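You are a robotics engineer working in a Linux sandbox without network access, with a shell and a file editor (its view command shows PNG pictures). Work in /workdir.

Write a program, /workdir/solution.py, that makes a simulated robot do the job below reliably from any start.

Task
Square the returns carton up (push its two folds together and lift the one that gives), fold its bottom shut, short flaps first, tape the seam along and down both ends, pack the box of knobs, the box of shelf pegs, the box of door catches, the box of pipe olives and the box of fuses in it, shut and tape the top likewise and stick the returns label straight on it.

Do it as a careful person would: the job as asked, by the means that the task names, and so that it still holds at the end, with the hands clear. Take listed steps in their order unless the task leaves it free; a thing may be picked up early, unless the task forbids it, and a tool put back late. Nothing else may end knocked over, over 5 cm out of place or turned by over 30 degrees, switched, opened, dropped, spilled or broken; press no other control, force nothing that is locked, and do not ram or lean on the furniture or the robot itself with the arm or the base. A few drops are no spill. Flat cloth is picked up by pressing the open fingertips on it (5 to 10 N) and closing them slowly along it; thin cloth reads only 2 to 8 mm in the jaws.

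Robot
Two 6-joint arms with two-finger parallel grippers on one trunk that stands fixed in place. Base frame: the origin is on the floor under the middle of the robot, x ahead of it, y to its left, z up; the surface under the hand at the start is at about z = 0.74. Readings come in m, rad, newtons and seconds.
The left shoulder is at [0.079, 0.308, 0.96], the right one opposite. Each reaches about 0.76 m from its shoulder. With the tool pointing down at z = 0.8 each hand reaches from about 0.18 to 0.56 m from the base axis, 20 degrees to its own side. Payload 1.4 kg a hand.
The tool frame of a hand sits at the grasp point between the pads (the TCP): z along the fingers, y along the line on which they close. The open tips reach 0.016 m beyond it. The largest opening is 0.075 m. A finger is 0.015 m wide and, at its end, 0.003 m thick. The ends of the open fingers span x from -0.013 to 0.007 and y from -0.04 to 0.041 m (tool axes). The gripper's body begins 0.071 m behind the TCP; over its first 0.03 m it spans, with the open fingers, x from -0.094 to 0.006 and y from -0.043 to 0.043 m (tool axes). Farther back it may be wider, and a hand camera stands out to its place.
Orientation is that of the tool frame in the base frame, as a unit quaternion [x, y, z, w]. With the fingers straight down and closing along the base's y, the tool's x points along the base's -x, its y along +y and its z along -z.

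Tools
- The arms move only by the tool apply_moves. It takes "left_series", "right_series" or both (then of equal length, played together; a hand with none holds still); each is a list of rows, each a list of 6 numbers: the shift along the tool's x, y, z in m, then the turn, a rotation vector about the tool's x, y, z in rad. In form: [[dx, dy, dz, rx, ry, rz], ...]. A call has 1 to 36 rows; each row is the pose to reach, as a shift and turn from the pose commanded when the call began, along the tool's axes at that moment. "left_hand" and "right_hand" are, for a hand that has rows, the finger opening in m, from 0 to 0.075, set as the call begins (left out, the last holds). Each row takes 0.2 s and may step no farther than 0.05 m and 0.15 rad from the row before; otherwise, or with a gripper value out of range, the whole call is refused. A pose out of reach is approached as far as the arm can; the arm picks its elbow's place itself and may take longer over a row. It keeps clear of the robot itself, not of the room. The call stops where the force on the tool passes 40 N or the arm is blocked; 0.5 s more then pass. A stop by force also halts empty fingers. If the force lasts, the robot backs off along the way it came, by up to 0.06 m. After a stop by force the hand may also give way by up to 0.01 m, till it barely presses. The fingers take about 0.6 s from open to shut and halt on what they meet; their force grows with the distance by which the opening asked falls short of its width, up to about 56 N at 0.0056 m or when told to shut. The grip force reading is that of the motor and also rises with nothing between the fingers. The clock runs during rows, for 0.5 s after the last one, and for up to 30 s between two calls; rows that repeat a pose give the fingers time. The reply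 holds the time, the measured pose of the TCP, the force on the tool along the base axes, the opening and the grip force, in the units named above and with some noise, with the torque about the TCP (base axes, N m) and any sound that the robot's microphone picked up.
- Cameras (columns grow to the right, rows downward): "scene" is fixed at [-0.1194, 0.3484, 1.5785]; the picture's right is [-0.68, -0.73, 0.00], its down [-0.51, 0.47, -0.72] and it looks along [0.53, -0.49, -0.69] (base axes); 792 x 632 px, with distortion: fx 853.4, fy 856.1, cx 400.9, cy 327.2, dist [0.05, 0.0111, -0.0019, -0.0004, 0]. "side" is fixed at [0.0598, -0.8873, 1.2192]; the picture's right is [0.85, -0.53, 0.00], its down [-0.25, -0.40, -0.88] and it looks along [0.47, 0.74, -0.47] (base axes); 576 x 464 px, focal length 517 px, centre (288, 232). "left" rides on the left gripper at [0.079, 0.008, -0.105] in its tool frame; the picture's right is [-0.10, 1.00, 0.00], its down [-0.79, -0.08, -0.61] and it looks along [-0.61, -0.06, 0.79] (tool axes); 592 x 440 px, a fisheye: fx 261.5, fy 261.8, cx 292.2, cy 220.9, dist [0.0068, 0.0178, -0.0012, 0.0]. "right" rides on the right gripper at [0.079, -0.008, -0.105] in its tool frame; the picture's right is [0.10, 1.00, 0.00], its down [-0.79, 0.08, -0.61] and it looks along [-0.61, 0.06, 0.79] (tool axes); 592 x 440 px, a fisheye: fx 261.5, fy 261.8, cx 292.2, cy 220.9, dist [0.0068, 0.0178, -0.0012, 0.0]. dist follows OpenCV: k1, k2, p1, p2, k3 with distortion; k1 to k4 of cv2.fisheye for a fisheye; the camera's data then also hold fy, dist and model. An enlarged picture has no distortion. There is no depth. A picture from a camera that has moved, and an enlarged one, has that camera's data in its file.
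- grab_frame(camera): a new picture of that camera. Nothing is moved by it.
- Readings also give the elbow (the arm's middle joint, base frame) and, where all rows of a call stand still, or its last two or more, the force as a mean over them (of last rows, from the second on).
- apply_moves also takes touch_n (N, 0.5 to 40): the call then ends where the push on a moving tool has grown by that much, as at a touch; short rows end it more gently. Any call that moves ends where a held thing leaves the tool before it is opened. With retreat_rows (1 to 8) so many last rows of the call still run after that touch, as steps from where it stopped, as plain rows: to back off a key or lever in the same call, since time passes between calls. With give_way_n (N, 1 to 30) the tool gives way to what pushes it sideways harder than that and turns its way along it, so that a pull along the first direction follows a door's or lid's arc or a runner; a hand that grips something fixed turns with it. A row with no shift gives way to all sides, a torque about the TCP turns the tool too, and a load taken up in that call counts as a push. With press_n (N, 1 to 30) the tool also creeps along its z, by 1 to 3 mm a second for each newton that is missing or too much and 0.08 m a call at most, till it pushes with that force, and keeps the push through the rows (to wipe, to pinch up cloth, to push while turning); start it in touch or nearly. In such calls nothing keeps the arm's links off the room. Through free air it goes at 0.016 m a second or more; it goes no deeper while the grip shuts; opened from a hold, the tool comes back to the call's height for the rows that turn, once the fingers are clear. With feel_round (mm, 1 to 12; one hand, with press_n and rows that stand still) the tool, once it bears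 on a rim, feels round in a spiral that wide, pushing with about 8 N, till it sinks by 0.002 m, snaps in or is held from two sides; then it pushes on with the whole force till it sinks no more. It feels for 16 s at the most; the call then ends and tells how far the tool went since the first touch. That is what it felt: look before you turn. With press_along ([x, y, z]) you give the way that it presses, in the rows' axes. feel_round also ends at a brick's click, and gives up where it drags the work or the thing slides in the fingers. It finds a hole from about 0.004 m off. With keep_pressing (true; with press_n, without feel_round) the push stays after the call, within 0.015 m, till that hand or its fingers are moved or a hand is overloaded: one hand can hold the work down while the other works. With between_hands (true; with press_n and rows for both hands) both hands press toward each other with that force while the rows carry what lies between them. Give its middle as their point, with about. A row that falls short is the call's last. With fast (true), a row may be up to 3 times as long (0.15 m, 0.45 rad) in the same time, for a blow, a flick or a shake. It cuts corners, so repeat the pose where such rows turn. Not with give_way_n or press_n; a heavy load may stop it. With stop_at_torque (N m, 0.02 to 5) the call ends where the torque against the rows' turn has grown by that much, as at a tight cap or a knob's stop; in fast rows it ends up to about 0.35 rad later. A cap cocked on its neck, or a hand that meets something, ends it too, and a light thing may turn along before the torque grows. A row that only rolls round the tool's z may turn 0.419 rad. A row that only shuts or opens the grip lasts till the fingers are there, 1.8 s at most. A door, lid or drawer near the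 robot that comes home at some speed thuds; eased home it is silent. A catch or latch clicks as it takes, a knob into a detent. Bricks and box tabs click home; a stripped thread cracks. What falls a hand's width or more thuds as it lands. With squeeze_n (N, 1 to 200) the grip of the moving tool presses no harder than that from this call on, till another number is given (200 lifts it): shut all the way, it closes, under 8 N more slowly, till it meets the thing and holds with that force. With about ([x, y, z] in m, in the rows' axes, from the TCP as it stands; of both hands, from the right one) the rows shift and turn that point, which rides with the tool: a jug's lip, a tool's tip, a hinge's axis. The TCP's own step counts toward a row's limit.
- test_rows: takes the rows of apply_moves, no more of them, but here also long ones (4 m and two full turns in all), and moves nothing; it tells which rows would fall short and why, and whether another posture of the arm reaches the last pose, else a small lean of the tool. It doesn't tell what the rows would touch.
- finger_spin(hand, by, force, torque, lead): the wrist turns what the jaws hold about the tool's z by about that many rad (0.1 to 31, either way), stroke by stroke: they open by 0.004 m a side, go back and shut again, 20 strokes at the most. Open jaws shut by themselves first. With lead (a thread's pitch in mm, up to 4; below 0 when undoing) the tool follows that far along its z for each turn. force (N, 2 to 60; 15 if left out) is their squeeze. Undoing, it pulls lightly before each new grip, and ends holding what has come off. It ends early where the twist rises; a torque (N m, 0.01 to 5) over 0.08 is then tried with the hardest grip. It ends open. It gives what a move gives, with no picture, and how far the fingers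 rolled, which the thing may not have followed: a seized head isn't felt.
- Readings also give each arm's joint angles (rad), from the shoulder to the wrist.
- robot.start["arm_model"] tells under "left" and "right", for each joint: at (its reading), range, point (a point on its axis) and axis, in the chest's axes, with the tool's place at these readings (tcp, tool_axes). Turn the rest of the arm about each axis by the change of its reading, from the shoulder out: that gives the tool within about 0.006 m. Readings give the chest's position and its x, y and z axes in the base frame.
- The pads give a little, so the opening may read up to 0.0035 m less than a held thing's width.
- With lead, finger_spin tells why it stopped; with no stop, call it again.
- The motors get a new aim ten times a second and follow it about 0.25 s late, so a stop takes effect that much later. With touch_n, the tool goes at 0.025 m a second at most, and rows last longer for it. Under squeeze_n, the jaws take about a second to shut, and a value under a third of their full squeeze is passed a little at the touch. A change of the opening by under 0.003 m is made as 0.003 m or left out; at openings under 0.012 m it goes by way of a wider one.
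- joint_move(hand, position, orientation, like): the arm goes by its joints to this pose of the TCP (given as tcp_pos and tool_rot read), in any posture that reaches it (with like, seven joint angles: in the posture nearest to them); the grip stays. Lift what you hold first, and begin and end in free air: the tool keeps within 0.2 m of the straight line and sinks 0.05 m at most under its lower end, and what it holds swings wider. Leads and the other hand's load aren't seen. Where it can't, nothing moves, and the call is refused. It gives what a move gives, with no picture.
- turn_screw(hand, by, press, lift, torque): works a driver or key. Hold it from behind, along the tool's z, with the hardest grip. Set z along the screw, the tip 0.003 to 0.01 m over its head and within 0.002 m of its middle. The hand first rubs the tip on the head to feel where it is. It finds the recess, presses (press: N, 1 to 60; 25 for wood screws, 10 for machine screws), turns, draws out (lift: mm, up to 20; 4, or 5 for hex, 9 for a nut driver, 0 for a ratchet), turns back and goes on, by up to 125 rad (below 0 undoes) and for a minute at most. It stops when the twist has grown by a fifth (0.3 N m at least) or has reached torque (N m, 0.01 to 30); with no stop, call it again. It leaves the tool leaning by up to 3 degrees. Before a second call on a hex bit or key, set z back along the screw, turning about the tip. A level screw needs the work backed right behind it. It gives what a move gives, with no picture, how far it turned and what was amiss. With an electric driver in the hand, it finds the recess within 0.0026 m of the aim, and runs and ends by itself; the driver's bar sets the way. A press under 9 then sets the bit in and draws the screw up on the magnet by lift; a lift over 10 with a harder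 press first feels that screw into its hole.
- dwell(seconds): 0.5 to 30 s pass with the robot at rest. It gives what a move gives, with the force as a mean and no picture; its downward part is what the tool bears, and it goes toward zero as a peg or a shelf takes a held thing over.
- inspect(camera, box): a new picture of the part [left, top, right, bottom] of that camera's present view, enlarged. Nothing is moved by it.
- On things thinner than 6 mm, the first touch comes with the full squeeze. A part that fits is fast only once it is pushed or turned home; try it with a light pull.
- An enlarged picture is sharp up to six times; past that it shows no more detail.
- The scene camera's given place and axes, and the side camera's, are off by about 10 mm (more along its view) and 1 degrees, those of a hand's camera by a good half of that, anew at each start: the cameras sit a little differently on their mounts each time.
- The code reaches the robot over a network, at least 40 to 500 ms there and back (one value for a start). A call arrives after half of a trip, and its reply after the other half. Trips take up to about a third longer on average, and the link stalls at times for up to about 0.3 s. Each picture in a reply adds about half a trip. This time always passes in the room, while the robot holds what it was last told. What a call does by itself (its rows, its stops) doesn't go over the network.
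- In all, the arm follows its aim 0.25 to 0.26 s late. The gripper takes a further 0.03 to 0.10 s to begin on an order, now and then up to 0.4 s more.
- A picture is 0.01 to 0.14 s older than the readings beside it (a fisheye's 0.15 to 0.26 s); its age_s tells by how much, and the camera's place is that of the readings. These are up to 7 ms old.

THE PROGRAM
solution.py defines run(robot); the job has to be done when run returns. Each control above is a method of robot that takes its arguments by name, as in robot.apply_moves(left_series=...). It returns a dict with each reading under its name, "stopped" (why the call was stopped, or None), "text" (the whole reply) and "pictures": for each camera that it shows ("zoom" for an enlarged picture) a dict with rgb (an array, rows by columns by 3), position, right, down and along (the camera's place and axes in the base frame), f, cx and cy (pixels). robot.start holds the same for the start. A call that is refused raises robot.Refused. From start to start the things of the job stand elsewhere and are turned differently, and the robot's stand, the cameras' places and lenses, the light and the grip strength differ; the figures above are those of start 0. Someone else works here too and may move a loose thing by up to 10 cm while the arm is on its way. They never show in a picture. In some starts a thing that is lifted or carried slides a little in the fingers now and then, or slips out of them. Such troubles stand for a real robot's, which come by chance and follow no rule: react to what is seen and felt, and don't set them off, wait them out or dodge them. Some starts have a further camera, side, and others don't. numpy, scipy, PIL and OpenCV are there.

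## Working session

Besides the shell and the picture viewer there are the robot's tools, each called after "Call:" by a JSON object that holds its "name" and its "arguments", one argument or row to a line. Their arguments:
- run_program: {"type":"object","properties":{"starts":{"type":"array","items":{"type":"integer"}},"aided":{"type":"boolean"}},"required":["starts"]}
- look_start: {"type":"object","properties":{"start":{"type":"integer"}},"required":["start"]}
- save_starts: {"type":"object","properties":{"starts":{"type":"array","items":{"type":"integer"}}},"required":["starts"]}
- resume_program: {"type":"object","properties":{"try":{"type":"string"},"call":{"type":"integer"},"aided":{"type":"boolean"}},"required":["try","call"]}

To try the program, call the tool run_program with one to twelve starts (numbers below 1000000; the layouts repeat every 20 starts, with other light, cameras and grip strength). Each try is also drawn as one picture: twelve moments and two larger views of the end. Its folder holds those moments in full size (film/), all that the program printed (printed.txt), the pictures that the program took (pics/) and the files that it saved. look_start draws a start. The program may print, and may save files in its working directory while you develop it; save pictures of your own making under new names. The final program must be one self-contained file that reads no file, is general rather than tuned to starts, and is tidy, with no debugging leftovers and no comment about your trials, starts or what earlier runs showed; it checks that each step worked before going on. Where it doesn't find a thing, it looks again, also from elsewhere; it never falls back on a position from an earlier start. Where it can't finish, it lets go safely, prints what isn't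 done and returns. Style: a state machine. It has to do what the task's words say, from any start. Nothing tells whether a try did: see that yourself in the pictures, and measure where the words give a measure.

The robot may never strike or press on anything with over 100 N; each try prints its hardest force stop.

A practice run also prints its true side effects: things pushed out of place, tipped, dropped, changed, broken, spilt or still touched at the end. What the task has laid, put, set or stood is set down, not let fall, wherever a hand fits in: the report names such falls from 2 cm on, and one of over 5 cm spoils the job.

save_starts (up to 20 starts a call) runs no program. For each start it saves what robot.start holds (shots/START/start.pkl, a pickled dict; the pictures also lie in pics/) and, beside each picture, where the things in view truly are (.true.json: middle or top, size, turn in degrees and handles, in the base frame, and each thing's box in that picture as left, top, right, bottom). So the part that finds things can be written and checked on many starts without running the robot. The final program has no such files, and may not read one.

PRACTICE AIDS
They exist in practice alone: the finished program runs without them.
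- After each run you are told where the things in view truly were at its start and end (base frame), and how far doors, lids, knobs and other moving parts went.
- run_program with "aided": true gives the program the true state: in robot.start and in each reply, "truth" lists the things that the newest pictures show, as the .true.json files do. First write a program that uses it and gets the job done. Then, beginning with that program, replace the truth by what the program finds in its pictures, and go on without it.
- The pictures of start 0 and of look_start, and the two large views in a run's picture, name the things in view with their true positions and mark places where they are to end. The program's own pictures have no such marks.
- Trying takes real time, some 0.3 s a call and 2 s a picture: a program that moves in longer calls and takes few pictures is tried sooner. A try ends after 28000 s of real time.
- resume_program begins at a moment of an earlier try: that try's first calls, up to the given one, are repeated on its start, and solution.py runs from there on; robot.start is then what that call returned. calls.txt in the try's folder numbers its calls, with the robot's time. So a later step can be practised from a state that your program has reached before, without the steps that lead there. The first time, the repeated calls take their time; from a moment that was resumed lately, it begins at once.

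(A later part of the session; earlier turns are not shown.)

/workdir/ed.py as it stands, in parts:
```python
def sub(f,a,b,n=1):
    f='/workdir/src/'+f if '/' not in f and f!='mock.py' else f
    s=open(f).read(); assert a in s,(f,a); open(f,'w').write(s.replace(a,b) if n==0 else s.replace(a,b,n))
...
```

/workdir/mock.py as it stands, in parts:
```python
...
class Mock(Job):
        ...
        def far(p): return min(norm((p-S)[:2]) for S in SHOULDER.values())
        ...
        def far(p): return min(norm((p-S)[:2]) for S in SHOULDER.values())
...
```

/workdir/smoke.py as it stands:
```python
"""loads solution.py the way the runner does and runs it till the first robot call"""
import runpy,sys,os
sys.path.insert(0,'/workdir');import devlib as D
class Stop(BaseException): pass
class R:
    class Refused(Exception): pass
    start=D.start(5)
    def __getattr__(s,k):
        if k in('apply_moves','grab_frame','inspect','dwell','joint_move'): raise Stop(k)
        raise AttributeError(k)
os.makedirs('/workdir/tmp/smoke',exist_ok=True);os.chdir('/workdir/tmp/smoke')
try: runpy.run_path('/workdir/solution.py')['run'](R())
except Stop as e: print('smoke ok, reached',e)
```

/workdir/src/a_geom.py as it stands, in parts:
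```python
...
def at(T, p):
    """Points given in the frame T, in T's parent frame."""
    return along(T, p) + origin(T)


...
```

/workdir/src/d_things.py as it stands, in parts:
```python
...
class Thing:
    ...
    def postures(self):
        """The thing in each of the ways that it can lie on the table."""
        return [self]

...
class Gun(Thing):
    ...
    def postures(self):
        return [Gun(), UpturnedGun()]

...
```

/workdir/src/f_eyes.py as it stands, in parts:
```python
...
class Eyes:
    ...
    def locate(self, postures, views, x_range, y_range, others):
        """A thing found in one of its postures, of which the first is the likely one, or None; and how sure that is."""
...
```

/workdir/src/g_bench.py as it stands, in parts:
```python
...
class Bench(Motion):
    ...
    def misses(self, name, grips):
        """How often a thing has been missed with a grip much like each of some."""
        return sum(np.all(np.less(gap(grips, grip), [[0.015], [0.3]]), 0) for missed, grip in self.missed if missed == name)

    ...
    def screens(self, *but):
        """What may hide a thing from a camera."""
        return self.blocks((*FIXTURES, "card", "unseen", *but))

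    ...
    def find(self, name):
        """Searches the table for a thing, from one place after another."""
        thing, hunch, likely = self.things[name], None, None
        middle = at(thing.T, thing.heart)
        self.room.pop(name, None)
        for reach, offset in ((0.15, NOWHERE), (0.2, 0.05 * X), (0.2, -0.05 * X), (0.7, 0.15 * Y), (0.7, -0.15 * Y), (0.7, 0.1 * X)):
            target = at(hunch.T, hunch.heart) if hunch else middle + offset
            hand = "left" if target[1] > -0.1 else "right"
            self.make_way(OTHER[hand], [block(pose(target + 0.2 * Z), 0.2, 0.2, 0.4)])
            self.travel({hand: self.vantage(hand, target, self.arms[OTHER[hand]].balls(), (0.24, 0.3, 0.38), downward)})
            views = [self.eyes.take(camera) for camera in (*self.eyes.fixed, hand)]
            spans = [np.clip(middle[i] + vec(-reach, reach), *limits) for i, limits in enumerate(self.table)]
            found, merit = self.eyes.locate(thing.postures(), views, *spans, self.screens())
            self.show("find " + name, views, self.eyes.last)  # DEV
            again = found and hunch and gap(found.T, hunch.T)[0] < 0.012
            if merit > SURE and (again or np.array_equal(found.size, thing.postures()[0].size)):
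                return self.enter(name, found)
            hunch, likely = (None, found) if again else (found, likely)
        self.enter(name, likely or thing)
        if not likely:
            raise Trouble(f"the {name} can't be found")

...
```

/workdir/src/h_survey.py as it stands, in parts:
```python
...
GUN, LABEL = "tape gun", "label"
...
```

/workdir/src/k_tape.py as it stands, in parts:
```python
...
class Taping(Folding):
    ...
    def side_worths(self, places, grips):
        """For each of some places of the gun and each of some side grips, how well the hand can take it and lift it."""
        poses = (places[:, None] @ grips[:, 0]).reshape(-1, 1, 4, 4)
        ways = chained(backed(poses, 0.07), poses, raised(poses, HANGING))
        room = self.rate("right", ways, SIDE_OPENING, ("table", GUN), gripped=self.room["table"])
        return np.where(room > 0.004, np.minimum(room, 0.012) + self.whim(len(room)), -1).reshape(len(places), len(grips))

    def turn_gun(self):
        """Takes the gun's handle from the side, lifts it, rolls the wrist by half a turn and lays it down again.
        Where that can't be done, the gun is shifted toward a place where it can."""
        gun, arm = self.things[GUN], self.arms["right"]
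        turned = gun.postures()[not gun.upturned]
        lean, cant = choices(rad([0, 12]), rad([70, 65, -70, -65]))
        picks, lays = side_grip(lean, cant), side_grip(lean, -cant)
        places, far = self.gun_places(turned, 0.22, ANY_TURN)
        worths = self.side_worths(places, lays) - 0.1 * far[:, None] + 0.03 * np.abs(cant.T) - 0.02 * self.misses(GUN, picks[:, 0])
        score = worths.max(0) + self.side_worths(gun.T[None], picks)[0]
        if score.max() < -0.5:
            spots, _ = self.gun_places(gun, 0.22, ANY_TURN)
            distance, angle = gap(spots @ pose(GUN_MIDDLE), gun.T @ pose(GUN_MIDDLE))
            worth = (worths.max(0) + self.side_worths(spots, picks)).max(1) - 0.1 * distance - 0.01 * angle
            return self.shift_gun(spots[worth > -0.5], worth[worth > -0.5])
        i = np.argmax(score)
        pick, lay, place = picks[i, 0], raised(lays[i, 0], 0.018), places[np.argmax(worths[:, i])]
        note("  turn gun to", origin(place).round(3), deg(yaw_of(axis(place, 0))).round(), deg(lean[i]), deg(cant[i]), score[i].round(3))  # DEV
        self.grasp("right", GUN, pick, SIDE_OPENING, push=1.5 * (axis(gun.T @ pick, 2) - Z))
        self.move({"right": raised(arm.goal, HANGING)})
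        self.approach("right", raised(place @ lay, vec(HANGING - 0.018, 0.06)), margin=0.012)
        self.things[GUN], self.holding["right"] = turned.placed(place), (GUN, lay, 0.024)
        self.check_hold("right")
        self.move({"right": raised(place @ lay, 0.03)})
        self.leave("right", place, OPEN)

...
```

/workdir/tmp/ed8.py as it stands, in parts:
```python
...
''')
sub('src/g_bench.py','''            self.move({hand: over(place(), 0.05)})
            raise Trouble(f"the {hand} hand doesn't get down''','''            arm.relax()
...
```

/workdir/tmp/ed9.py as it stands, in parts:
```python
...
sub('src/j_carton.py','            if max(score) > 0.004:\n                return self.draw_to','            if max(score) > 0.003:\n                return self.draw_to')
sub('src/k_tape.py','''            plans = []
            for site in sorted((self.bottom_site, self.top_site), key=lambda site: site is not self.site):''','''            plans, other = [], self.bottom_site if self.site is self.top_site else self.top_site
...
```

```bash
cd /workdir; sed -n '/#### back/,/=== STOW/p' runs/095_start600/trace.txt | cut -c1-170 | head -70; echo ......; grep -n "stopped\|TROUBLE\|turn gun\|####" runs/095_start{600,603,608,610,636,632}/trace.txt | cut -c1-210
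```

```text
#### back True
  turn gun to [ 0.657 -0.656  0.769] 18.0 [12.] [70.] 0.05
    [161] t=192.3 r p=[502,-704,860] e=[0,0,0] a=0 F=[0,-1,1] w=46
    [163] t=195.0 r p=[493,-634,794] e=[-2,-1,0] a=1 F=[0,-1,0] w=46
  see confirm tape gun [166] sc+si+ri share 0.68 m 0.80 n 157 0.57/0.77 p [ 0.595 -0.689  0.767] yaw -77.2 TRUE [0.566, -0.69, 0.769] -73.0 180
    [167] t=197.2 r p=[531,-632,786] e=[-1,0,3] a=0 F=[-1,1,2] w=46
    [168] t=198.3 r p=[532,-632,782] e=[0,0,-1] a=0 F=[0,1,1] w=46
    [169] t=199.8 r p=[569,-630,769] e=[0,0,-1] a=1 F=[-3,0,4] w=46
    [170] t=200.9 r p=[570,-630,769] e=[0,0,-1] a=1 F=[-3,0,4] w=46
    [171] t=202.5 r p=[571,-629,767] e=[1,1,-3] a=0 F=[-3,-1,4] w=39/56
    [172] t=204.4 r p=[571,-629,765] e=[2,1,-7] a=1 F=[0,0,0] w=39/56
    [173] t=207.5 r p=[572,-629,963] e=[2,1,-10] a=1 F=[-2,0,-6] w=39/54
    [175] t=212.5 r p=[482,-659,972] e=[0,0,0] a=0 F=[2,-2,-4] w=39/55
    [177] t=215.6 r p=[451,-684,966] e=[-1,1,-4] a=1 F=[0,-1,-3] w=39/54
    [178] t=217.9 r p=[449,-685,814] e=[-3,0,-3] a=2 F=[-2,1,-3] w=39/54
    [179] t=219.7 r p=[450,-685,783] e=[-2,0,-2] a=1 F=[-1,1,-2] w=39/55
    [180] t=221.2 r p=[451,-685,783] e=[-1,0,-2] a=1 F=[-1,1,2] w=75
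    [181] t=222.9 r p=[421,-626,807] e=[-1,0,-4] a=1 F=[1,-1,-1] w=75
  see confirm tape gun [184] sc+si+ri share 0.71 m 0.71 n 277 0.91/0.93/0.38 p [ 0.501 -0.649  0.767] yaw 12.8 TRUE [0.497, -0.649, 0.769] 12.0 0
=== STOW call 184 t=222.9 real 359
#### back True
  turn gun to [ 0.657 -0.656  0.769] 18.0 [12.] [65.] 0.056
    [216] t=264.1 r p=[436,-635,798] e=[0,0,-1] a=0 F=[0,-1,1] w=46
  see confirm tape gun [219] sc+si+ri share 0.79 m 0.91 n 76 0.79 p [ 0.518 -0.706  0.769] yaw -87.0 TRUE [0.49, -0.705, 0.767] -85.0 176
    [220] t=266.2 r p=[470,-640,791] e=[1,-1,4] a=0 F=[-1,1,2] w=46
    [221] t=267.3 r p=[470,-640,785] e=[1,0,-2] a=0 F=[0,0,1] w=46
    [222] t=268.8 r p=[502,-645,768] e=[-4,-2,-2] a=1 F=[-5,1,5] w=46
    [223] t=269.9 r p=[505,-643,768] e=[0,0,-2] a=0 F=[-3,0,4] w=46
    [224] t=271.5 r p=[506,-642,766] e=[1,1,-5] a=0 F=[-2,1,4] w=40/55
    [225] t=273.4 r p=[506,-642,764] e=[1,1,-9] a=1 F=[1,0,-2] w=40/56
    [226] t=276.5 r p=[510,-641,963] e=[4,3,-10] a=1 F=[0,0,-6] w=40/56
    [228] t=281.4 r p=[459,-659,974] e=[0,0,0] a=0 F=[2,-2,-5] w=40/56
    [230] t=284.5 r p=[452,-687,971] e=[-1,0,1] a=1 F=[0,-1,-2] w=40/55
    [231] t=286.9 r p=[449,-685,813] e=[-4,2,-5] a=2 F=[-2,2,-2] w=39/56
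    [232] t=288.6 r p=[452,-686,785] e=[-1,1,-1] a=1 F=[-1,1,-2] w=39/56
    [233] t=290.2 r p=[451,-686,780] e=[-2,1,-5] a=1 F=[-1,0,0] w=75
    [234] t=291.9 r p=[422,-629,814] e=[-2,2,-4] a=1 F=[0,-1,-1] w=75
  see confirm tape gun [237] sc+si+ri share 0.74 m 0.74 n 277 0.82/0.88/0.58 p [ 0.495 -0.644  0.766] yaw 29.3 TRUE [0.494, -0.639, 0.769] 29.0 0
=== STOW call 237 t=291.9 real 454
......
runs/095_start600/trace.txt:39:#### to upturned
runs/095_start600/trace.txt:54:  turn gun to [ 0.502 -0.829  0.769] -87.0 [0.] [-70.] 0.042
runs/095_start600/trace.txt:63:    [73] t=88.9 r p=[430,-695,858] e=[7,-9,-112] a=8 F=[2,-1,-1] w=0 | stopped: stopped in row 6 (right hand): the held thing left the tool; the commanded pose is now the measured
runs/095_start600/trace.txt:64:!!! TROUBLE stopped in row 6 (right hand): the held thing left the tool 
runs/095_start600/trace.txt:70:  turn gun to [ 0.502 -0.829  0.769] -87.0 [0.] [-70.] 0.043
runs/095_start600/trace.txt:79:!!! TROUBLE the right hand has missed the tape gun 
runs/095_start600/trace.txt:83:  turn gun to [ 0.534 -0.829  0.769] -87.0 [0.] [-70.] 0.028
runs/095_start600/trace.txt:104:#### find
runs/095_start600/trace.txt:118:#### back True
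runs/095_start600/trace.txt:119:  turn gun to [ 0.657 -0.656  0.769] 18.0 [12.] [70.] 0.05
runs/095_start600/trace.txt:138:#### to upturned
runs/095_start600/trace.txt:139:  turn gun to [ 0.471 -0.86   0.769] -87.0 [12.] [-65.] 0.017
runs/095_start600/trace.txt:159:#### find
runs/095_start600/trace.txt:162:#### back True
runs/095_start600/trace.txt:163:  turn gun to [ 0.657 -0.656  0.769] 18.0 [12.] [65.] 0.056
runs/095_start600/trace.txt:181:#### stow
runs/095_start603/trace.txt:39:#### to upturned
runs/095_start603/trace.txt:40:  turn gun to [ 0.405 -0.801  0.769] -106.0 [0.] [-70.] 0.04
runs/095_start603/trace.txt:58:#### find
runs/095_start603/trace.txt:61:#### back True
runs/095_start603/trace.txt:62:  turn gun to [ 0.634 -0.658  0.769] 14.0 [12.] [70.] 0.051
runs/095_start603/trace.txt:81:#### to upturned
runs/095_start603/trace.txt:82:  turn gun to [ 0.471 -0.818  0.769] -91.0 [12.] [-65.] 0.038
runs/095_start603/trace.txt:92:!!! TROUBLE the right hand has missed the tape gun 
runs/095_start603/trace.txt:96:  turn gun to [ 0.471 -0.818  0.769] -91.0 [12.] [-65.] 0.016
runs/095_start603/trace.txt:118:#### find
runs/095_start603/trace.txt:121:#### back True
runs/095_start603/trace.txt:139:  turn gun to [ 0.634 -0.658  0.769] 14.0 [0.] [70.] 0.062
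runs/095_start603/trace.txt:158:#### stow
runs/095_start608/trace.txt:38:#### to upturned
runs/095_start608/trace.txt:52:  turn gun to [ 0.69  -0.541  0.769] 33.0 [0.] [65.] 0.052
runs/095_start608/trace.txt:62:!!! TROUBLE the right hand has missed the tape gun 
runs/095_start608/trace.txt:66:  turn gun to [ 0.69  -0.541  0.769] 33.0 [0.] [65.] 0.035
runs/095_start608/trace.txt:84:#### find
runs/095_start608/trace.txt:87:#### back True
runs/095_start608/trace.txt:88:  turn gun to [ 0.51  -0.721  0.769] -87.0 [0.] [-65.] 0.047
runs/095_start608/trace.txt:105:#### to upturned
runs/095_start608/trace.txt:118:  turn gun to [ 0.69  -0.541  0.769] 33.0 [0.] [70.] 0.034
runs/095_start608/trace.txt:136:#### find
runs/095_start608/trace.txt:139:#### back True
runs/095_start608/trace.txt:140:  turn gun to [ 0.51  -0.721  0.769] -87.0 [0.] [-65.] 0.05
runs/095_start608/trace.txt:161:#### stow
runs/095_start610/trace.txt:38:#### to upturned
runs/095_start610/trace.txt:50:  turn gun to [ 0.423 -0.817  0.769] -95.0 [0.] [-70.] 0.039
runs/095_start610/trace.txt:61:!!! TROUBLE the right hand has missed the tape gun 
runs/095_start610/trace.txt:65:  turn gun to [ 0.423 -0.817  0.769] -95.0 [0.] [-70.] 0.021
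runs/095_start610/trace.txt:88:#### find
runs/095_start610/trace.txt:91:#### back True
runs/095_start610/trace.txt:107:  turn gun to [ 0.626 -0.599  0.769] 25.0 [0.] [70.] 0.055
runs/095_start610/trace.txt:127:#### to upturned
runs/095_start610/trace.txt:128:  turn gun to [ 0.423 -0.817  0.769] -95.0 [0.] [-70.] 0.017
runs/095_start610/trace.txt:138:!!! TROUBLE the right hand has missed the tape gun 
runs/095_start610/trace.txt:142:  turn gun to [ 0.423 -0.817  0.769] -95.0 [0.] [-70.] -0.001
runs/095_start610/trace.txt:165:#### find
runs/095_start610/trace.txt:168:#### back True
runs/095_start610/trace.txt:183:  turn gun to [ 0.594 -0.7    0.769] 10.0 [0.] [70.] 0.057
runs/095_start610/trace.txt:206:#### stow
runs/095_start636/trace.txt:38:#### to upturned
runs/095_start636/trace.txt:54:  turn gun to [ 0.398 -0.823  0.769] -102.0 [0.] [-70.] 0.038
runs/095_start636/trace.txt:66:!!! TROUBLE the right hand has missed the tape gun 
runs/095_start636/trace.txt:70:  turn gun to [ 0.398 -0.823  0.769] -102.0 [0.] [-65.] 0.02
runs/095_start636/trace.txt:91:#### find
runs/095_start636/trace.txt:94:#### back True
runs/095_start636/trace.txt:95:  turn gun to [ 0.618 -0.632  0.769] 18.0 [0.] [70.] 0.055
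runs/095_start636/trace.txt:116:#### to upturned
runs/095_start636/trace.txt:117:  turn gun to [ 0.398 -0.823  0.769] -102.0 [0.] [-70.] 0.018
runs/095_start636/trace.txt:129:!!! TROUBLE the right hand has missed the tape gun 
runs/095_start636/trace.txt:133:  turn gun to [ 0.398 -0.823  0.769] -102.0 [0.] [-65.] -0.0
runs/095_start636/trace.txt:156:#### find
runs/095_start636/trace.txt:159:#### back True
runs/095_start636/trace.txt:160:  turn gun to [ 0.618 -0.632  0.769] 18.0 [0.] [70.] 0.055
runs/095_start636/trace.txt:181:#### stow
runs/095_start632/trace.txt:38:#### to upturned
runs/095_start632/trace.txt:39:  turn gun to [ 0.505 -0.885  0.769] -101.0 [0.] [-70.] 0.042
runs/095_start632/trace.txt:54:    [61] t=65.9 r p=[508,-769,917] e=[-13,15,-53] a=11 F=[0,0,-4] w=34/48 | stopped: stopped in row 13 (right hand): the arm was blocked; the commanded pose is now the measured on
runs/095_start632/trace.txt:55:!!! TROUBLE stopped in row 13 (right hand): the arm was blocked 
runs/095_start632/trace.txt:67:  turn gun to [ 0.541 -0.899  0.769] -86.0 [12.] [-70.] 0.04
runs/095_start632/trace.txt:81:    [97] t=105.5 r p=[520,-790,927] e=[-6,10,-46] a=9 F=[-2,-1,-5] w=39/59 | stopped: stopped in row 12 (right hand): the arm was blocked; the commanded pose is now the measured o
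runs/095_start632/trace.txt:82:!!! TROUBLE stopped in row 12 (right hand): the arm was blocked 
runs/095_start632/trace.txt:88:    [106] t=115.8 r p=[520,-799,758] e=[-4,3,-9] a=3 F=[-1,0,-1] w=39/59 | stopped: stopped in row 2 (right hand): the arm was blocked; the commanded pose is now the measured one
runs/095_start632/trace.txt:89:!!! in recovery set_down stopped in row 2 (right hand): the arm was blocked
runs/095_start632/trace.txt:90:  turn gun to [ 0.541 -0.899  0.769] -86.0 [12.] [-70.] 0.037
runs/095_start632/trace.txt:105:!!! TROUBLE the tape gun can't be found 
runs/095_start632/trace.txt:122:  turn gun to [ 0.505 -0.885  0.769] -101.0 [0.] [-70.] 0.05
runs/095_start632/trace.txt:137:!!! TROUBLE the tape gun can't be found 
runs/095_start632/trace.txt:140:  turn gun to [ 0.474 -0.885  0.769] -101.0 [0.] [-70.] 0.05
runs/095_start632/trace.txt:155:!!! TROUBLE the tape gun can't be found 
runs/095_start632/trace.txt:159:#### find
runs/095_start632/trace.txt:173:#### back False
runs/095_start632/trace.txt:175:#### to upturned
runs/095_start632/trace.txt:176:  turn gun to [ 0.505 -0.885  0.769] -101.0 [0.] [-70.] 0.042
runs/095_start632/trace.txt:191:!!! TROUBLE the tape gun can't be found 
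runs/095_start632/trace.txt:194:  turn gun to [ 0.505 -0.885  0.769] -101.0 [0.] [-70.] 0.044
runs/095_start632/trace.txt:209:!!! TROUBLE the tape gun can't be found 
runs/095_start632/trace.txt:212:  turn gun to [ 0.474 -0.885  0.769] -101.0 [0.] [-70.] 0.047
runs/095_start632/trace.txt:227:!!! TROUBLE the tape gun can't be found 
runs/095_start632/trace.txt:230:  turn gun to [ 0.505 -0.885  0.769] -101.0 [0.] [-70.] 0.05
runs/095_start632/trace.txt:245:!!! TROUBLE the tape gun can't be found 
runs/095_start632/trace.txt:248:  turn gun to [ 0.474 -0.885  0.769] -101.0 [0.] [-70.] 0.05
runs/095_start632/trace.txt:263:!!! TROUBLE the tape gun can't be found 
runs/095_start632/trace.txt:267:#### find
runs/095_start632/trace.txt:281:#### back False
runs/095_start632/trace.txt:283:#### stow
```

```bash
cd /workdir; cat > tmp/p96.py <<'EOF'
from ed import *
sub("src/g_bench.py", """        middle = at(thing.T, thing.heart)
        self.room.pop(name, None)
""", """        middle = at(thing.T, thing.heart)
""")
sub("src/g_bench.py", "found, merit = self.eyes.locate(thing.postures(), views, *spans, self.screens())", "found, merit = self.eyes.locate(thing.postures(), views, *spans, self.screens(name))")
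sub("src/k_tape.py", """        worths = self.side_worths(places, lays) - 0.1 * far[:, None] + 0.03 * np.abs(cant.T) - 0.02 * self.misses(GUN, picks[:, 0])
""", """        ease = 0.03 * np.abs(cant[:, 0]) + 0.004 * cant[:, 0] - 0.02 * self.misses(GUN, picks[:, 0])
        worths = self.side_worths(places, lays) - 0.1 * far[:, None] + ease
""")
EOF
cat ed.py; PYTHONPATH=. python3 tmp/p96.py; diff -r src bak/src_095; grep -n "def route" -A62 src/b_room.py
```

```text
def sub(f,a,b,n=1):
    f='/workdir/src/'+f if '/' not in f and f!='mock.py' else f
    s=open(f).read(); assert a in s,(f,a); open(f,'w').write(s.replace(a,b) if n==0 else s.replace(a,b,n))
def cut(f,a,b,new):
    f='/workdir/src/'+f if '/' not in f and f!='mock.py' else f
    s=open(f).read(); i=s.index(a); k=s.index(b,i) if b else len(s); open(f,'w').write(s[:i]+new+s[k:])
diff -r src/g_bench.py bak/src_095/g_bench.py
241a242
>         self.room.pop(name, None)
249c250
<             found, merit = self.eyes.locate(thing.postures(), views, *spans, self.screens(name))
---
>             found, merit = self.eyes.locate(thing.postures(), views, *spans, self.screens())
diff -r src/k_tape.py bak/src_095/k_tape.py
142,143c142
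<         ease = 0.03 * np.abs(cant[:, 0]) + 0.004 * cant[:, 0] - 0.02 * self.misses(GUN, picks[:, 0])
<         worths = self.side_worths(places, lays) - 0.1 * far[:, None] + ease
---
>         worths = self.side_worths(places, lays) - 0.1 * far[:, None] + 0.03 * np.abs(cant.T) - 0.02 * self.misses(GUN, picks[:, 0])
72:def route(start, goal, gaps, margin):
73-    """Postures along a way through joint space on which all kinds of gaps keep the margin,
74-    but for near its two ends; or None."""
75-    ends = np.array([start, goal])
76-    at_ends = np.minimum(gaps(ends) - 0.002, margin)
77-    rng = np.random.default_rng(0)
78-
79-    def free(a, b):
80-        Q = joint_line(a, b)
81-        need = np.minimum(margin, (at_ends + 0.06 * joint_distance(Q[:, None], ends)[..., None]).min(1))
82-        return bool((gaps(Q) >= need).all())
83-
84-    def branch(tree, i):
85-        return [] if i < 0 else branch(tree, tree[1][i]) + [tree[0][i]]
86-
87-    def shortened(way):
88-        for _ in range(40):
89-            if len(way) < 3:
90-                break
91-            i, j = np.sort(rng.choice(len(way) - 1, 2, replace=False))
92-            a, b = (way[k] + (way[k + 1] - way[k]) * rng.choice([0, rng.random(), 1]) for k in (i, j))
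93-            if free(a, b):
94-                way = way[:i + 1] + [a, b] + way[j + 1:]
95-                way = [q for k, q in enumerate(way) if k == 0 or joint_distance(q, way[k - 1]) > 1e-9]
96-        return np.concatenate([[start]] + [joint_line(a, b)[1:] for a, b in zip(way, way[1:])])
97-
98-    if free(start, goal):
99-        return joint_line(start, goal)
100-    trees = [([start], [-1]), ([goal], [-1])]
101-    for turn in range(900):
102-        grown, other = trees[turn % 2], trees[1 - turn % 2]
103-        wish = ends[rng.integers(2)] + rng.normal(size=6) * rng.choice([0.15, 0.4, 0.9])
104-        wish = np.clip(wish, JOINT_LOW + 0.08, JOINT_HIGH - 0.08)
105-        i = int(np.argmin(joint_distance(np.array(grown[0]), wish)))
106-        new = grown[0][i] + (wish - grown[0][i]) * min(1.0, 0.4 / joint_distance(wish, grown[0][i]))
107-        if not free(grown[0][i], new):
108-            continue
109-        grown[0].append(new)
110-        grown[1].append(i)
111-        j = int(np.argmin(joint_distance(np.array(other[0]), new)))
112-        if free(new, other[0][j]):
113-            way = branch(grown, len(grown[0]) - 1) + branch(other, j)[::-1]
114-            return shortened(way if turn % 2 == 0 else way[::-1])
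115-    return None
```

```bash
cd /workdir; grep -n "self.find(\|\.find(" src/*.py; cat allmock.sh; nproc
```

```text
src/g_bench.py:268:            self.find(name)
src/h_survey.py:123:            self.find(name)
src/i_boxes.py:273:            self.find(name)
src/i_boxes.py:282:            super().find(name)
src/m_job.py:146:                self.find(name)
#!/bin/bash
cd /workdir; export OMP_NUM_THREADS=1 OPENBLAS_NUM_THREADS=1
(python3 mock.py $(seq 0 9) > tmp/s_a.txt 2>&1 & python3 mock.py $(seq 10 19) > tmp/s_b.txt 2>&1; wait); cat tmp/s_a.txt tmp/s_b.txt | grep -v "^Not done" | cut -c1-200
2
```

```bash
cd /workdir; sed -n 225,290p src/i_boxes.py; sed -n 100,128p src/h_survey.py
```

```text
            if self.over_carton(name) and (plan is None or gap(lies, self.slot(name))[0] < 0.015):
                del self.room[name]
                self.packed[name] = lies
                return
            if plan is not None:
                break
            if relays == 3:
                raise Trouble(f"the right hand can't pack the {name}")
            self.relay(name)
        (_, grip, opening, skew), k = plan
        self.pick("right", name, grip, opening, skew)
        grip = self.holding["right"][1]
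        self.approach("right", self.lowering(name, grip)[0][k], margin=0.018)
        self.confirm_carton()
        self.check_hold("right")
        poses, width = self.lowering(name, grip)[0][k], self.things[name].size[1]
        self.move({"right": chained(poses[:-1], between(poses[-2], poses[-1], 0.35))})
        self.settle("right")
        short = self.sink(poses[-1])
        if short > 0.009:
            poses = self.lowering(name, grip, aside=True)[0][k]
            self.move({"right": raised(poses[-1], short + 0.008)}, speed=0.04, hold=1)
            short = self.sink(poses[-1])
        note(f"  {name} short by {short:.4f}")  # DEV
        if short > 0.016:
            self.move({"right": poses[::-1]})
            raise Trouble(f"the {name} has met something in the carton")
        if short > 0.003:
            self.move({"right": Path(poses[[-1] * 3], times(vec(-4, -4, -1), Z))}, speed=0.04)
        self.release("right", self.carton.T @ self.slot(name), width + 0.007)
        del self.room[name]
        self.packed[name] = self.slot(name)
        self.move({"right": chained(backed(poses[-1], 0.025), poses[-3::-1])})
        self.check_packed(name)

    def look_inside(self, box):
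        """A view of the place in the carton where a box should lie, and what may hide it there."""
        self.face("right", corners(box.blocks())[1::2], Z, 0.97)
        return [self.eyes.take("right")], [*self.carton.blocks(), *self.load()]

    def check_packed(self, name):
        """Sees how a box has come to lie in the carton."""
        box = self.things[name].placed(self.carton.T @ self.packed.pop(name))
        views, hiding = self.look_inside(box)
        fit = self.eyes.refine(box, views, doubt(0.005, 0.08, 0.003, 0.03), hiding, starts=(16, 1))
        self.show(f"packed {name}", views, fit)  # DEV
        self.packed[name] = inv(self.carton.T) @ (fit.thing.T if fit.share > 0.4 else box.T)
        if fit.share < 0.15:
            self.find(name)

    def over_carton(self, name, margin=0.0):
        x, y, _ = at(inv(self.carton.T), origin(self.things[name].T))
        return max(abs(x) - LENGTH / 2, abs(y) - WIDTH / 2) < margin

    def find(self, name):
        """A box that isn't seen, and was last over the open carton, has gone into it."""
        try:
            super().find(name)
            self.packed.pop(name, None)
        except Trouble:
            if name not in BOXES or self.state is not State.PACK or not self.over_carton(name, 0.03):
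                raise
            del self.room[name]
            self.packed.setdefault(name, self.slot(name))
        if len(wide) > 20:
            x, y = xs[card[:, wide].argmax(0)], ys[wide]
            half = len(y) // 3
            slope = np.median((x[half:] - x[:-half]) / (y[half:] - y[:-half]))
            y = y[np.abs(x - slope * y - np.median(x - slope * y)) < 0.02][[0, -1]].mean(), np.median(x - slope * y)
            foot = lying(y[1] + slope * y[0], y[0], TABLE, -math.atan(slope))
            self.room["card"] = [block(foot @ pose(R=rot(Y, rad(12))) @ pose((0.1, 0, 0.16)), 0.2, 0.46, 0.36)]
            note("card", origin(foot).round(3), deg(-math.atan(slope)).round())  # DEV
        note("table", np.round(self.table, 3).tolist())  # DEV

    def find_things(self, views):
        middle, doubtful = origin(self.carton.T), []
        (front, back), (right, left) = self.table
        wanted = [(GUN, Gun(), (right, middle[1] - 0.1)), (LABEL, Label(), (middle[1] + 0.2, left))]
        for name, thing, across in wanted + [(name, Box(name), (middle[1], left)) for name in BOXES]:
            found, merit = self.eyes.locate([thing], views, (front, back), across, self.blocks((*FIXTURES, "carton")))
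            self.show("locate " + name, views, self.eyes.last)  # DEV
            self.things[name] = thing.placed(shifted(thing.T, vec(middle[0], np.mean(across), 0)))
            if found:
                self.enter(name, found)
            if merit < SURE:
                doubtful.append(name)
        for name in doubtful:
            self.find(name)

    def enter(self, name, thing):
        if name == LABEL and axis(thing.T, 0)[0] < 0:
            thing = thing.placed(thing.T @ pose(R=rot(Z, math.pi)))
        super().enter(name, thing)
```

```bash
cd /workdir; time (SEED=3 RETRY=1 timeout 560 ./allmock.sh)
```

```text
0 The carton is packed, taped and labelled.
1 The carton is packed, taped and labelled.
2 The carton is packed, taped and labelled.
3 The carton is packed, taped and labelled.
4 The carton is packed, taped and labelled.
5 The carton is packed, taped and labelled.
6 The carton is packed, taped and labelled.
7 The carton is packed, taped and labelled.
8 The carton is packed, taped and labelled.
9 The carton is packed, taped and labelled.
   mem 504
10 The carton is packed, taped and labelled.
11 The carton is packed, taped and labelled.
12 The carton is packed, taped and labelled.
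13 The carton is packed, taped and labelled.
14 The carton is packed, taped and labelled.
15 The carton is packed, taped and labelled.
16 The carton is packed, taped and labelled.
17 The carton is packed, taped and labelled.
18 The carton is packed, taped and labelled.
19 The carton is packed, taped and labelled.
   mem 503
real	2m30.246s
user	4m36.600s
sys	0m14.399s
```

```bash
cd /workdir; python3 - <<'EOF'
from ed import *
sub("src/i_boxes.py", """                raise
            del self.room[name]
            self.packed.setdefault""", """                raise
            self.room.pop(name, None)
            self.packed.setdefault""")
EOF
cat final.py; python3 final.py; ./py smoke.py; wc solution.py; grep -n "DEV\|note(\|self.show\|checkpoint\|open(\|truth\|imwrite\|pickle" solution.py; rm -rf bak/src_096; cp -r src bak/src_096; cp solution.py bak/solution_096.py; df -h /workdir | tail -1
```

```text
"""builds the stripped solution.py and lints it"""
import glob,re,ast,builtins,collections,sys
text=''.join(open(f).read() for f in sorted(glob.glob('/workdir/src/[a-y]_*.py')))
text=''.join(l for l in text.splitlines(True) if '# DEV' not in l)
text=re.sub(r'\n{4,}','\n\n\n',text); text=re.sub(r'\n{3}(?=    )','\n\n',text).rstrip('\n')+'\n'
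out=sys.argv[1] if len(sys.argv)>1 else '/workdir/solution.py'
open(out,'w').write(text)
tree=ast.parse(text)
loads=collections.Counter(n.id for n in ast.walk(tree) if isinstance(n,ast.Name) and isinstance(n.ctx,ast.Load))
attrs=collections.Counter(n.attr for n in ast.walk(tree) if isinstance(n,ast.Attribute) and isinstance(n.ctx,ast.Load))
top=set()
for n in tree.body:
    if isinstance(n,(ast.FunctionDef,ast.ClassDef)): top.add(n.name)
    elif isinstance(n,(ast.Import,ast.ImportFrom)): top|={(a.asname or a.name) for a in n.names}
    else: top|={m.id for m in ast.walk(n) if isinstance(m,ast.Name) and isinstance(m.ctx,ast.Store)}
print('unused top',[t for t in top if not loads[t] and t!='run'])
bound=top|set(dir(builtins))
for c in [n for n in tree.body if isinstance(n,ast.ClassDef)]:
    for f in c.body:
        if isinstance(f,ast.FunctionDef) and not f.name.startswith('__') and not attrs[f.name]: print('unused method',c.name,f.name)
for f in [m for n in tree.body for m in ([n] if isinstance(n,ast.FunctionDef) else n.body if isinstance(n,ast.ClassDef) else []) if isinstance(m,ast.FunctionDef)]:
    st={m.id for m in ast.walk(f) if isinstance(m,ast.Name) and isinstance(m.ctx,ast.Store)}|{a.arg for a in ast.walk(f) if isinstance(a,ast.arg)}|{m.name for m in ast.walk(f) if isinstance(m,(ast.FunctionDef,ast.ExceptHandler)) and m is not f and m.name}
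    ld={m.id for m in ast.walk(f) if isinstance(m,ast.Name) and isinstance(m.ctx,ast.Load)}
    if ld-st-bound: print('UNDEFINED in',f.name,ld-st-bound)
    if st-ld-{'self','_'}: print('unused in',f.name,f.lineno,st-ld-{'self','_'})
stores={n.attr for n in ast.walk(tree) if isinstance(n,ast.Attribute) and isinstance(n.ctx,ast.Store)}
print('attrs never read',[a for a in stores if not attrs[a]])
defs=stores|{f.name for f in ast.walk(tree) if isinstance(f,ast.FunctionDef)}|{m.id for c in tree.body if isinstance(c,ast.ClassDef) for n in c.body if isinstance(n,ast.Assign) for m in ast.walk(n) if isinstance(m,ast.Name)}
print('self attrs never set',{n.attr for n in ast.walk(tree) if isinstance(n,ast.Attribute) and isinstance(n.value,ast.Name) and n.value.id=='self' and n.attr not in defs})
print(len(text.splitlines()),'lines; longest',max(map(len,text.splitlines())),'; words:',re.findall(r'(?i)\b(truth|trace|debug|note|no_side|getattr|open\()',text))
unused top []
unused in likeness 785 {'part'}
unused in likeness 952 {'outer', 'part'}
unused in likeness 993 {'part'}
unused in downward 1543 {'Q'}
unused in face 1631 {'Q'}
unused in stand_back 1640 {'poses'}
attrs never read []
self attrs never set {'__dict__'}
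3575 lines; longest 156 ; words: ['Note']
smoke ok, reached grab_frame
  3575  22452 189500 solution.py
/dev/vda        252G   23G   59G  29% /
```

Call:
{"name": "run_program", "arguments": {
  "starts": [560,561,562,563,564,565,566,567,568,569,570,571]
}}

```text
start 560: the program ran to its end; ended at 1237 s after 1030 calls; force stops 0; side effects: none; picture: runs/096_start560/film.png
truly, at the start (base frame, m): returns carton middle [0.429, -0.235, 0.742], turned -83.0 degrees; box of knobs middle [0.407, -0.046, 0.758], turned 76.0 degrees; returns carton inside top [0.385, -0.24, 0.828], turned -83.0 degrees; box of shelf pegs middle [0.35, 0.102, 0.755], turned 19.0 degrees; box of door catches middle [0.514, 0.089, 0.757], turned -113.0 degrees; box of pipe olives middle [0.516, -0.035, 0.756], turned -37.0 degrees; box of fuses middle [0.399, 0.252, 0.754], turned -30.0 degrees; returns label middle [0.654, 0.06, 0.815], turned -97.0 degrees; returns carton left bottom flap middle [0.335, -0.211, 0.749], turned to 0.0 degrees (shut 90.0, open 0.0); returns carton front bottom flap middle [0.336, -0.246, 0.742], turned to 0.0 degrees (shut 90.0, open 0.0); returns carton left wall middle [0.425, -0.2, 0.749], turned to 2.0 degrees (shut 90.0, open 0.0); returns carton left top flap middle [0.514, -0.189, 0.749], turned to 0.0 degrees (shut 90.0, open 0.0); returns carton front top flap middle [0.522, -0.223, 0.742], turned to 0.0 degrees (shut 90.0, open 0.0); returns carton back bottom flap middle [0.357, -0.415, 0.752], turned to 0.0 degrees (shut 90.0, open 0.0); returns carton back wall middle [0.45, -0.403, 0.752], turned to 178.0 degrees (shut 90.0, open 0.0); returns carton right bottom flap middle [0.365, -0.449, 0.745], turned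 to -0.0 degrees (shut 90.0, open 0.0)
truly, at the end (base frame, m): returns carton middle [0.539, -0.096, 0.792], turned -48.0 degrees; box of shelf pegs middle [0.473, -0.157, 0.76], turned -48.0 degrees; box of pipe olives middle [0.509, -0.128, 0.799], turned -47.0 degrees; box of fuses middle [0.44, -0.187, 0.795], turned 133.0 degrees; returns label middle [0.507, -0.123, 0.845], turned -138.0 degrees; returns carton back top flap middle [0.443, -0.185, 0.843], turned to 90.4 degrees (shut 90.0, open 0.0); returns carton front top flap middle [0.507, -0.125, 0.843], turned to 90.4 degrees (shut 90.0, open 0.0); returns carton right top flap middle [0.527, -0.214, 0.834], turned to 97.2 degrees (shut 90.0, open 0.0); returns carton left top flap middle [0.423, -0.096, 0.838], turned to 92.1 degrees (shut 90.0, open 0.0); returns carton left wall middle [0.394, -0.064, 0.792], turned to 89.2 degrees (shut 90.0, open 0.0); returns carton back wall middle [0.411, -0.213, 0.792], turned to 90.8 degrees (shut 90.0, open 0.0); returns carton right wall middle [0.556, -0.246, 0.792], turned to 89.2 degrees (shut 90.0, open 0.0); returns carton back bottom flap middle [0.443, -0.185, 0.742], turned to 90.0 degrees (shut 90.0, open 0.0); carton leaflet middle [0.784, -0.297, 0.873], turned -76.0 degrees; label feeder middle [0.68, 0.057, 0.777], turned -97.0 degrees
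truly, parts that move: returns carton left bottom flap turns from 90 (shut) to 0 (open) degrees: 0 at the start, -0.6 to 152.7 on the way, 89.7 at the end; returns carton front bottom flap turns from 90 (shut) to 0 (open) degrees: 0 at the start, -4.3 to 90.3 on the way, 90 at the end; returns carton left wall turns from 90 (shut) to 0 (open) degrees: 2 at the start, 2 to 135 on the way, 89.2 at the end; returns carton left top flap turns from 90 (shut) to 0 (open) degrees: 0 at the start, -0.1 to 140.3 on the way, 92.1 at the end; returns carton front top flap turns from 90 (shut) to 0 (open) degrees: 0 at the start, 0 to 90.4 on the way, 90.4 at the end; returns carton back bottom flap turns from 90 (shut) to 0 (open) degrees: 0 at the start, -4.4 to 90.3 on the way, 90 at the end; returns carton back wall turns from 90 (shut) to 0 (open) degrees: 178 at the start, 45 to 178 on the way, 90.8 at the end; returns carton right bottom flap turns from 90 (shut) to 0 (open) degrees: -0 at the start, -1.6 to 150.7 on the way, 89.7 at the end
While trying to pack the boxes: stopped in row 3 (right hand): the held thing left the tool.
The carton is packed, taped and labelled.

start 561: the program ran to its end; ended at 1504 s after 1043 calls; force stops 0; side effects: none; picture: runs/096_start561/film.png
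truly, at the start (base frame, m): returns carton middle [0.477, -0.344, 0.742], turned -82.0 degrees; box of knobs middle [0.54, -0.133, 0.758], turned 134.0 degrees; returns carton inside top [0.433, -0.35, 0.828], turned -82.0 degrees; box of shelf pegs middle [0.439, 0.0, 0.755], turned -163.0 degrees; box of door catches middle [0.485, 0.133, 0.757], turned -170.0 degrees; box of pipe olives middle [0.576, -0.022, 0.756], turned -120.0 degrees; box of fuses middle [0.682, -0.095, 0.754], turned -15.0 degrees; returns label middle [0.672, 0.044, 0.815], turned -76.0 degrees; returns carton left bottom flap middle [0.383, -0.321, 0.749], turned to 0.0 degrees (shut 90.0, open 0.0); returns carton front bottom flap middle [0.384, -0.357, 0.742], turned to 0.0 degrees (shut 90.0, open 0.0); returns carton left wall middle [0.472, -0.309, 0.749], turned to 2.0 degrees (shut 90.0, open 0.0); returns carton left top flap middle [0.561, -0.297, 0.749], turned to 0.0 degrees (shut 90.0, open 0.0); returns carton back bottom flap middle [0.407, -0.525, 0.752], turned to 0.0 degrees (shut 90.0, open 0.0); returns carton front top flap middle [0.57, -0.331, 0.742], turned to 0.0 degrees (shut 90.0, open 0.0); returns carton right bottom flap middle [0.415, -0.559, 0.745], turned to -0.0 degrees (shut 90.0, open 0.0); returns carton back wall middle [0.5, -0.512, 0.752], turned to 178.0 degrees (shut 90.0, open 0.0)
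truly, at the end (base frame, m): returns carton middle [0.548, -0.087, 0.792], turned -52.0 degrees; box of knobs middle [0.52, -0.111, 0.765], turned 129.0 degrees; returns carton inside top [0.48, -0.141, 0.748], turned -52.0 degrees; box of shelf pegs middle [0.48, -0.142, 0.76], turned 128.0 degrees; box of door catches middle [0.438, -0.179, 0.764], turned 129.0 degrees; box of pipe olives middle [0.515, -0.117, 0.799], turned -52.0 degrees; box of fuses middle [0.445, -0.172, 0.795], turned 128.0 degrees; returns label middle [0.519, -0.116, 0.845], turned -143.0 degrees; returns carton back top flap middle [0.45, -0.173, 0.843], turned to 90.2 degrees (shut 90.0, open 0.0); returns carton right top flap middle [0.53, -0.206, 0.839], turned to 90.0 degrees (shut 90.0, open 0.0); returns carton front top flap middle [0.515, -0.114, 0.843], turned to 90.3 degrees (shut 90.0, open 0.0); returns carton back wall middle [0.416, -0.2, 0.792], turned to 92.3 degrees (shut 90.0, open 0.0); returns carton left top flap middle [0.435, -0.081, 0.839], turned to 90.0 degrees (shut 90.0, open 0.0); returns carton right wall middle [0.558, -0.239, 0.792], turned to 87.7 degrees (shut 90.0, open 0.0); returns carton back bottom flap middle [0.45, -0.173, 0.742], turned to 90.0 degrees (shut 90.0, open 0.0); returns carton right bottom flap middle [0.53, -0.206, 0.745], turned to 89.7 degrees (shut 90.0, open 0.0)
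truly, parts that move: returns carton left bottom flap turns from 90 (shut) to 0 (open) degrees: 0 at the start, -0.3 to 146.6 on the way, 89.7 at the end; returns carton front bottom flap turns from 90 (shut) to 0 (open) degrees: 0 at the start, -2.6 to 90.3 on the way, 90 at the end; returns carton left wall turns from 90 (shut) to 0 (open) degrees: 2 at the start, 2 to 135 on the way, 87.7 at the end; returns carton left top flap turns from 90 (shut) to 0 (open) degrees: 0 at the start, -0.4 to 150.5 on the way, 90 at the end; returns carton back bottom flap turns from 90 (shut) to 0 (open) degrees: 0 at the start, -2 to 90.3 on the way, 90 at the end; returns carton front top flap turns from 90 (shut) to 0 (open) degrees: 0 at the start, -0.5 to 90.3 on the way, 90.3 at the end; returns carton right bottom flap turns from 90 (shut) to 0 (open) degrees: -0 at the start, -0 to 146.6 on the way, 89.7 at the end; returns carton back wall turns from 90 (shut) to 0 (open) degrees: 178 at the start, 45 to 178 on the way, 92.3 at the end
The carton is packed, taped and labelled.

start 562: the program ran to its end; ended at 1467 s after 924 calls; force stops 0; side effects: none; picture: runs/096_start562/film.png
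truly, at the start (base frame, m): returns carton middle [0.492, -0.187, 0.742], turned -71.0 degrees; box of knobs middle [0.366, -0.014, 0.758], turned 0.0 degrees; returns carton inside top [0.45, -0.201, 0.828], turned -71.0 degrees; box of shelf pegs middle [0.457, 0.068, 0.755], turned -19.0 degrees; box of door catches middle [0.416, 0.155, 0.757], turned 171.0 degrees; box of pipe olives middle [0.362, 0.07, 0.756], turned -69.0 degrees; box of fuses middle [0.649, -0.008, 0.754], turned 135.0 degrees; returns label middle [0.606, 0.123, 0.815], turned -64.0 degrees; returns carton left bottom flap middle [0.396, -0.182, 0.749], turned to 0.0 degrees (shut 90.0, open 0.0); returns carton front bottom flap middle [0.403, -0.217, 0.742], turned to 0.0 degrees (shut 90.0, open 0.0); returns carton left wall middle [0.481, -0.153, 0.749], turned to 2.0 degrees (shut 90.0, open 0.0); returns carton back bottom flap middle [0.457, -0.378, 0.752], turned to 0.0 degrees (shut 90.0, open 0.0); label feeder middle [0.63, 0.134, 0.777], turned -64.0 degrees; returns carton left top flap middle [0.566, -0.125, 0.749], turned to 0.0 degrees (shut 90.0, open 0.0); returns carton front top flap middle [0.581, -0.157, 0.742], turned to 0.0 degrees (shut 90.0, open 0.0); returns carton right bottom flap middle [0.472, -0.41, 0.745], turned to -0.0 degrees (shut 90.0, open 0.0)
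truly, at the end (base frame, m): returns carton middle [0.527, -0.095, 0.792], turned -52.0 degrees; box of knobs middle [0.497, -0.118, 0.765], turned -50.0 degrees; returns carton inside top [0.459, -0.149, 0.748], turned -52.0 degrees; box of shelf pegs middle [0.46, -0.149, 0.758], turned -52.0 degrees; box of door catches middle [0.417, -0.186, 0.764], turned 125.0 degrees; box of pipe olives middle [0.494, -0.127, 0.799], turned -51.0 degrees; box of fuses middle [0.422, -0.18, 0.795], turned -51.0 degrees; returns label middle [0.497, -0.121, 0.845], turned -144.0 degrees; returns carton back top flap middle [0.426, -0.178, 0.843], turned to 90.2 degrees (shut 90.0, open 0.0); returns carton left top flap middle [0.411, -0.087, 0.839], turned to 90.0 degrees (shut 90.0, open 0.0); returns carton front top flap middle [0.493, -0.121, 0.843], turned to 90.3 degrees (shut 90.0, open 0.0); returns carton right top flap middle [0.508, -0.212, 0.839], turned to 90.0 degrees (shut 90.0, open 0.0); returns carton back wall middle [0.392, -0.204, 0.792], turned to 90.9 degrees (shut 90.0, open 0.0); returns carton left wall middle [0.384, -0.054, 0.792], turned to 89.1 degrees (shut 90.0, open 0.0); returns carton left bottom flap middle [0.411, -0.087, 0.745], turned to 89.7 degrees (shut 90.0, open 0.0); returns carton back bottom flap middle [0.426, -0.178, 0.742], turned to 90.0 degrees (shut 90.0, open 0.0)
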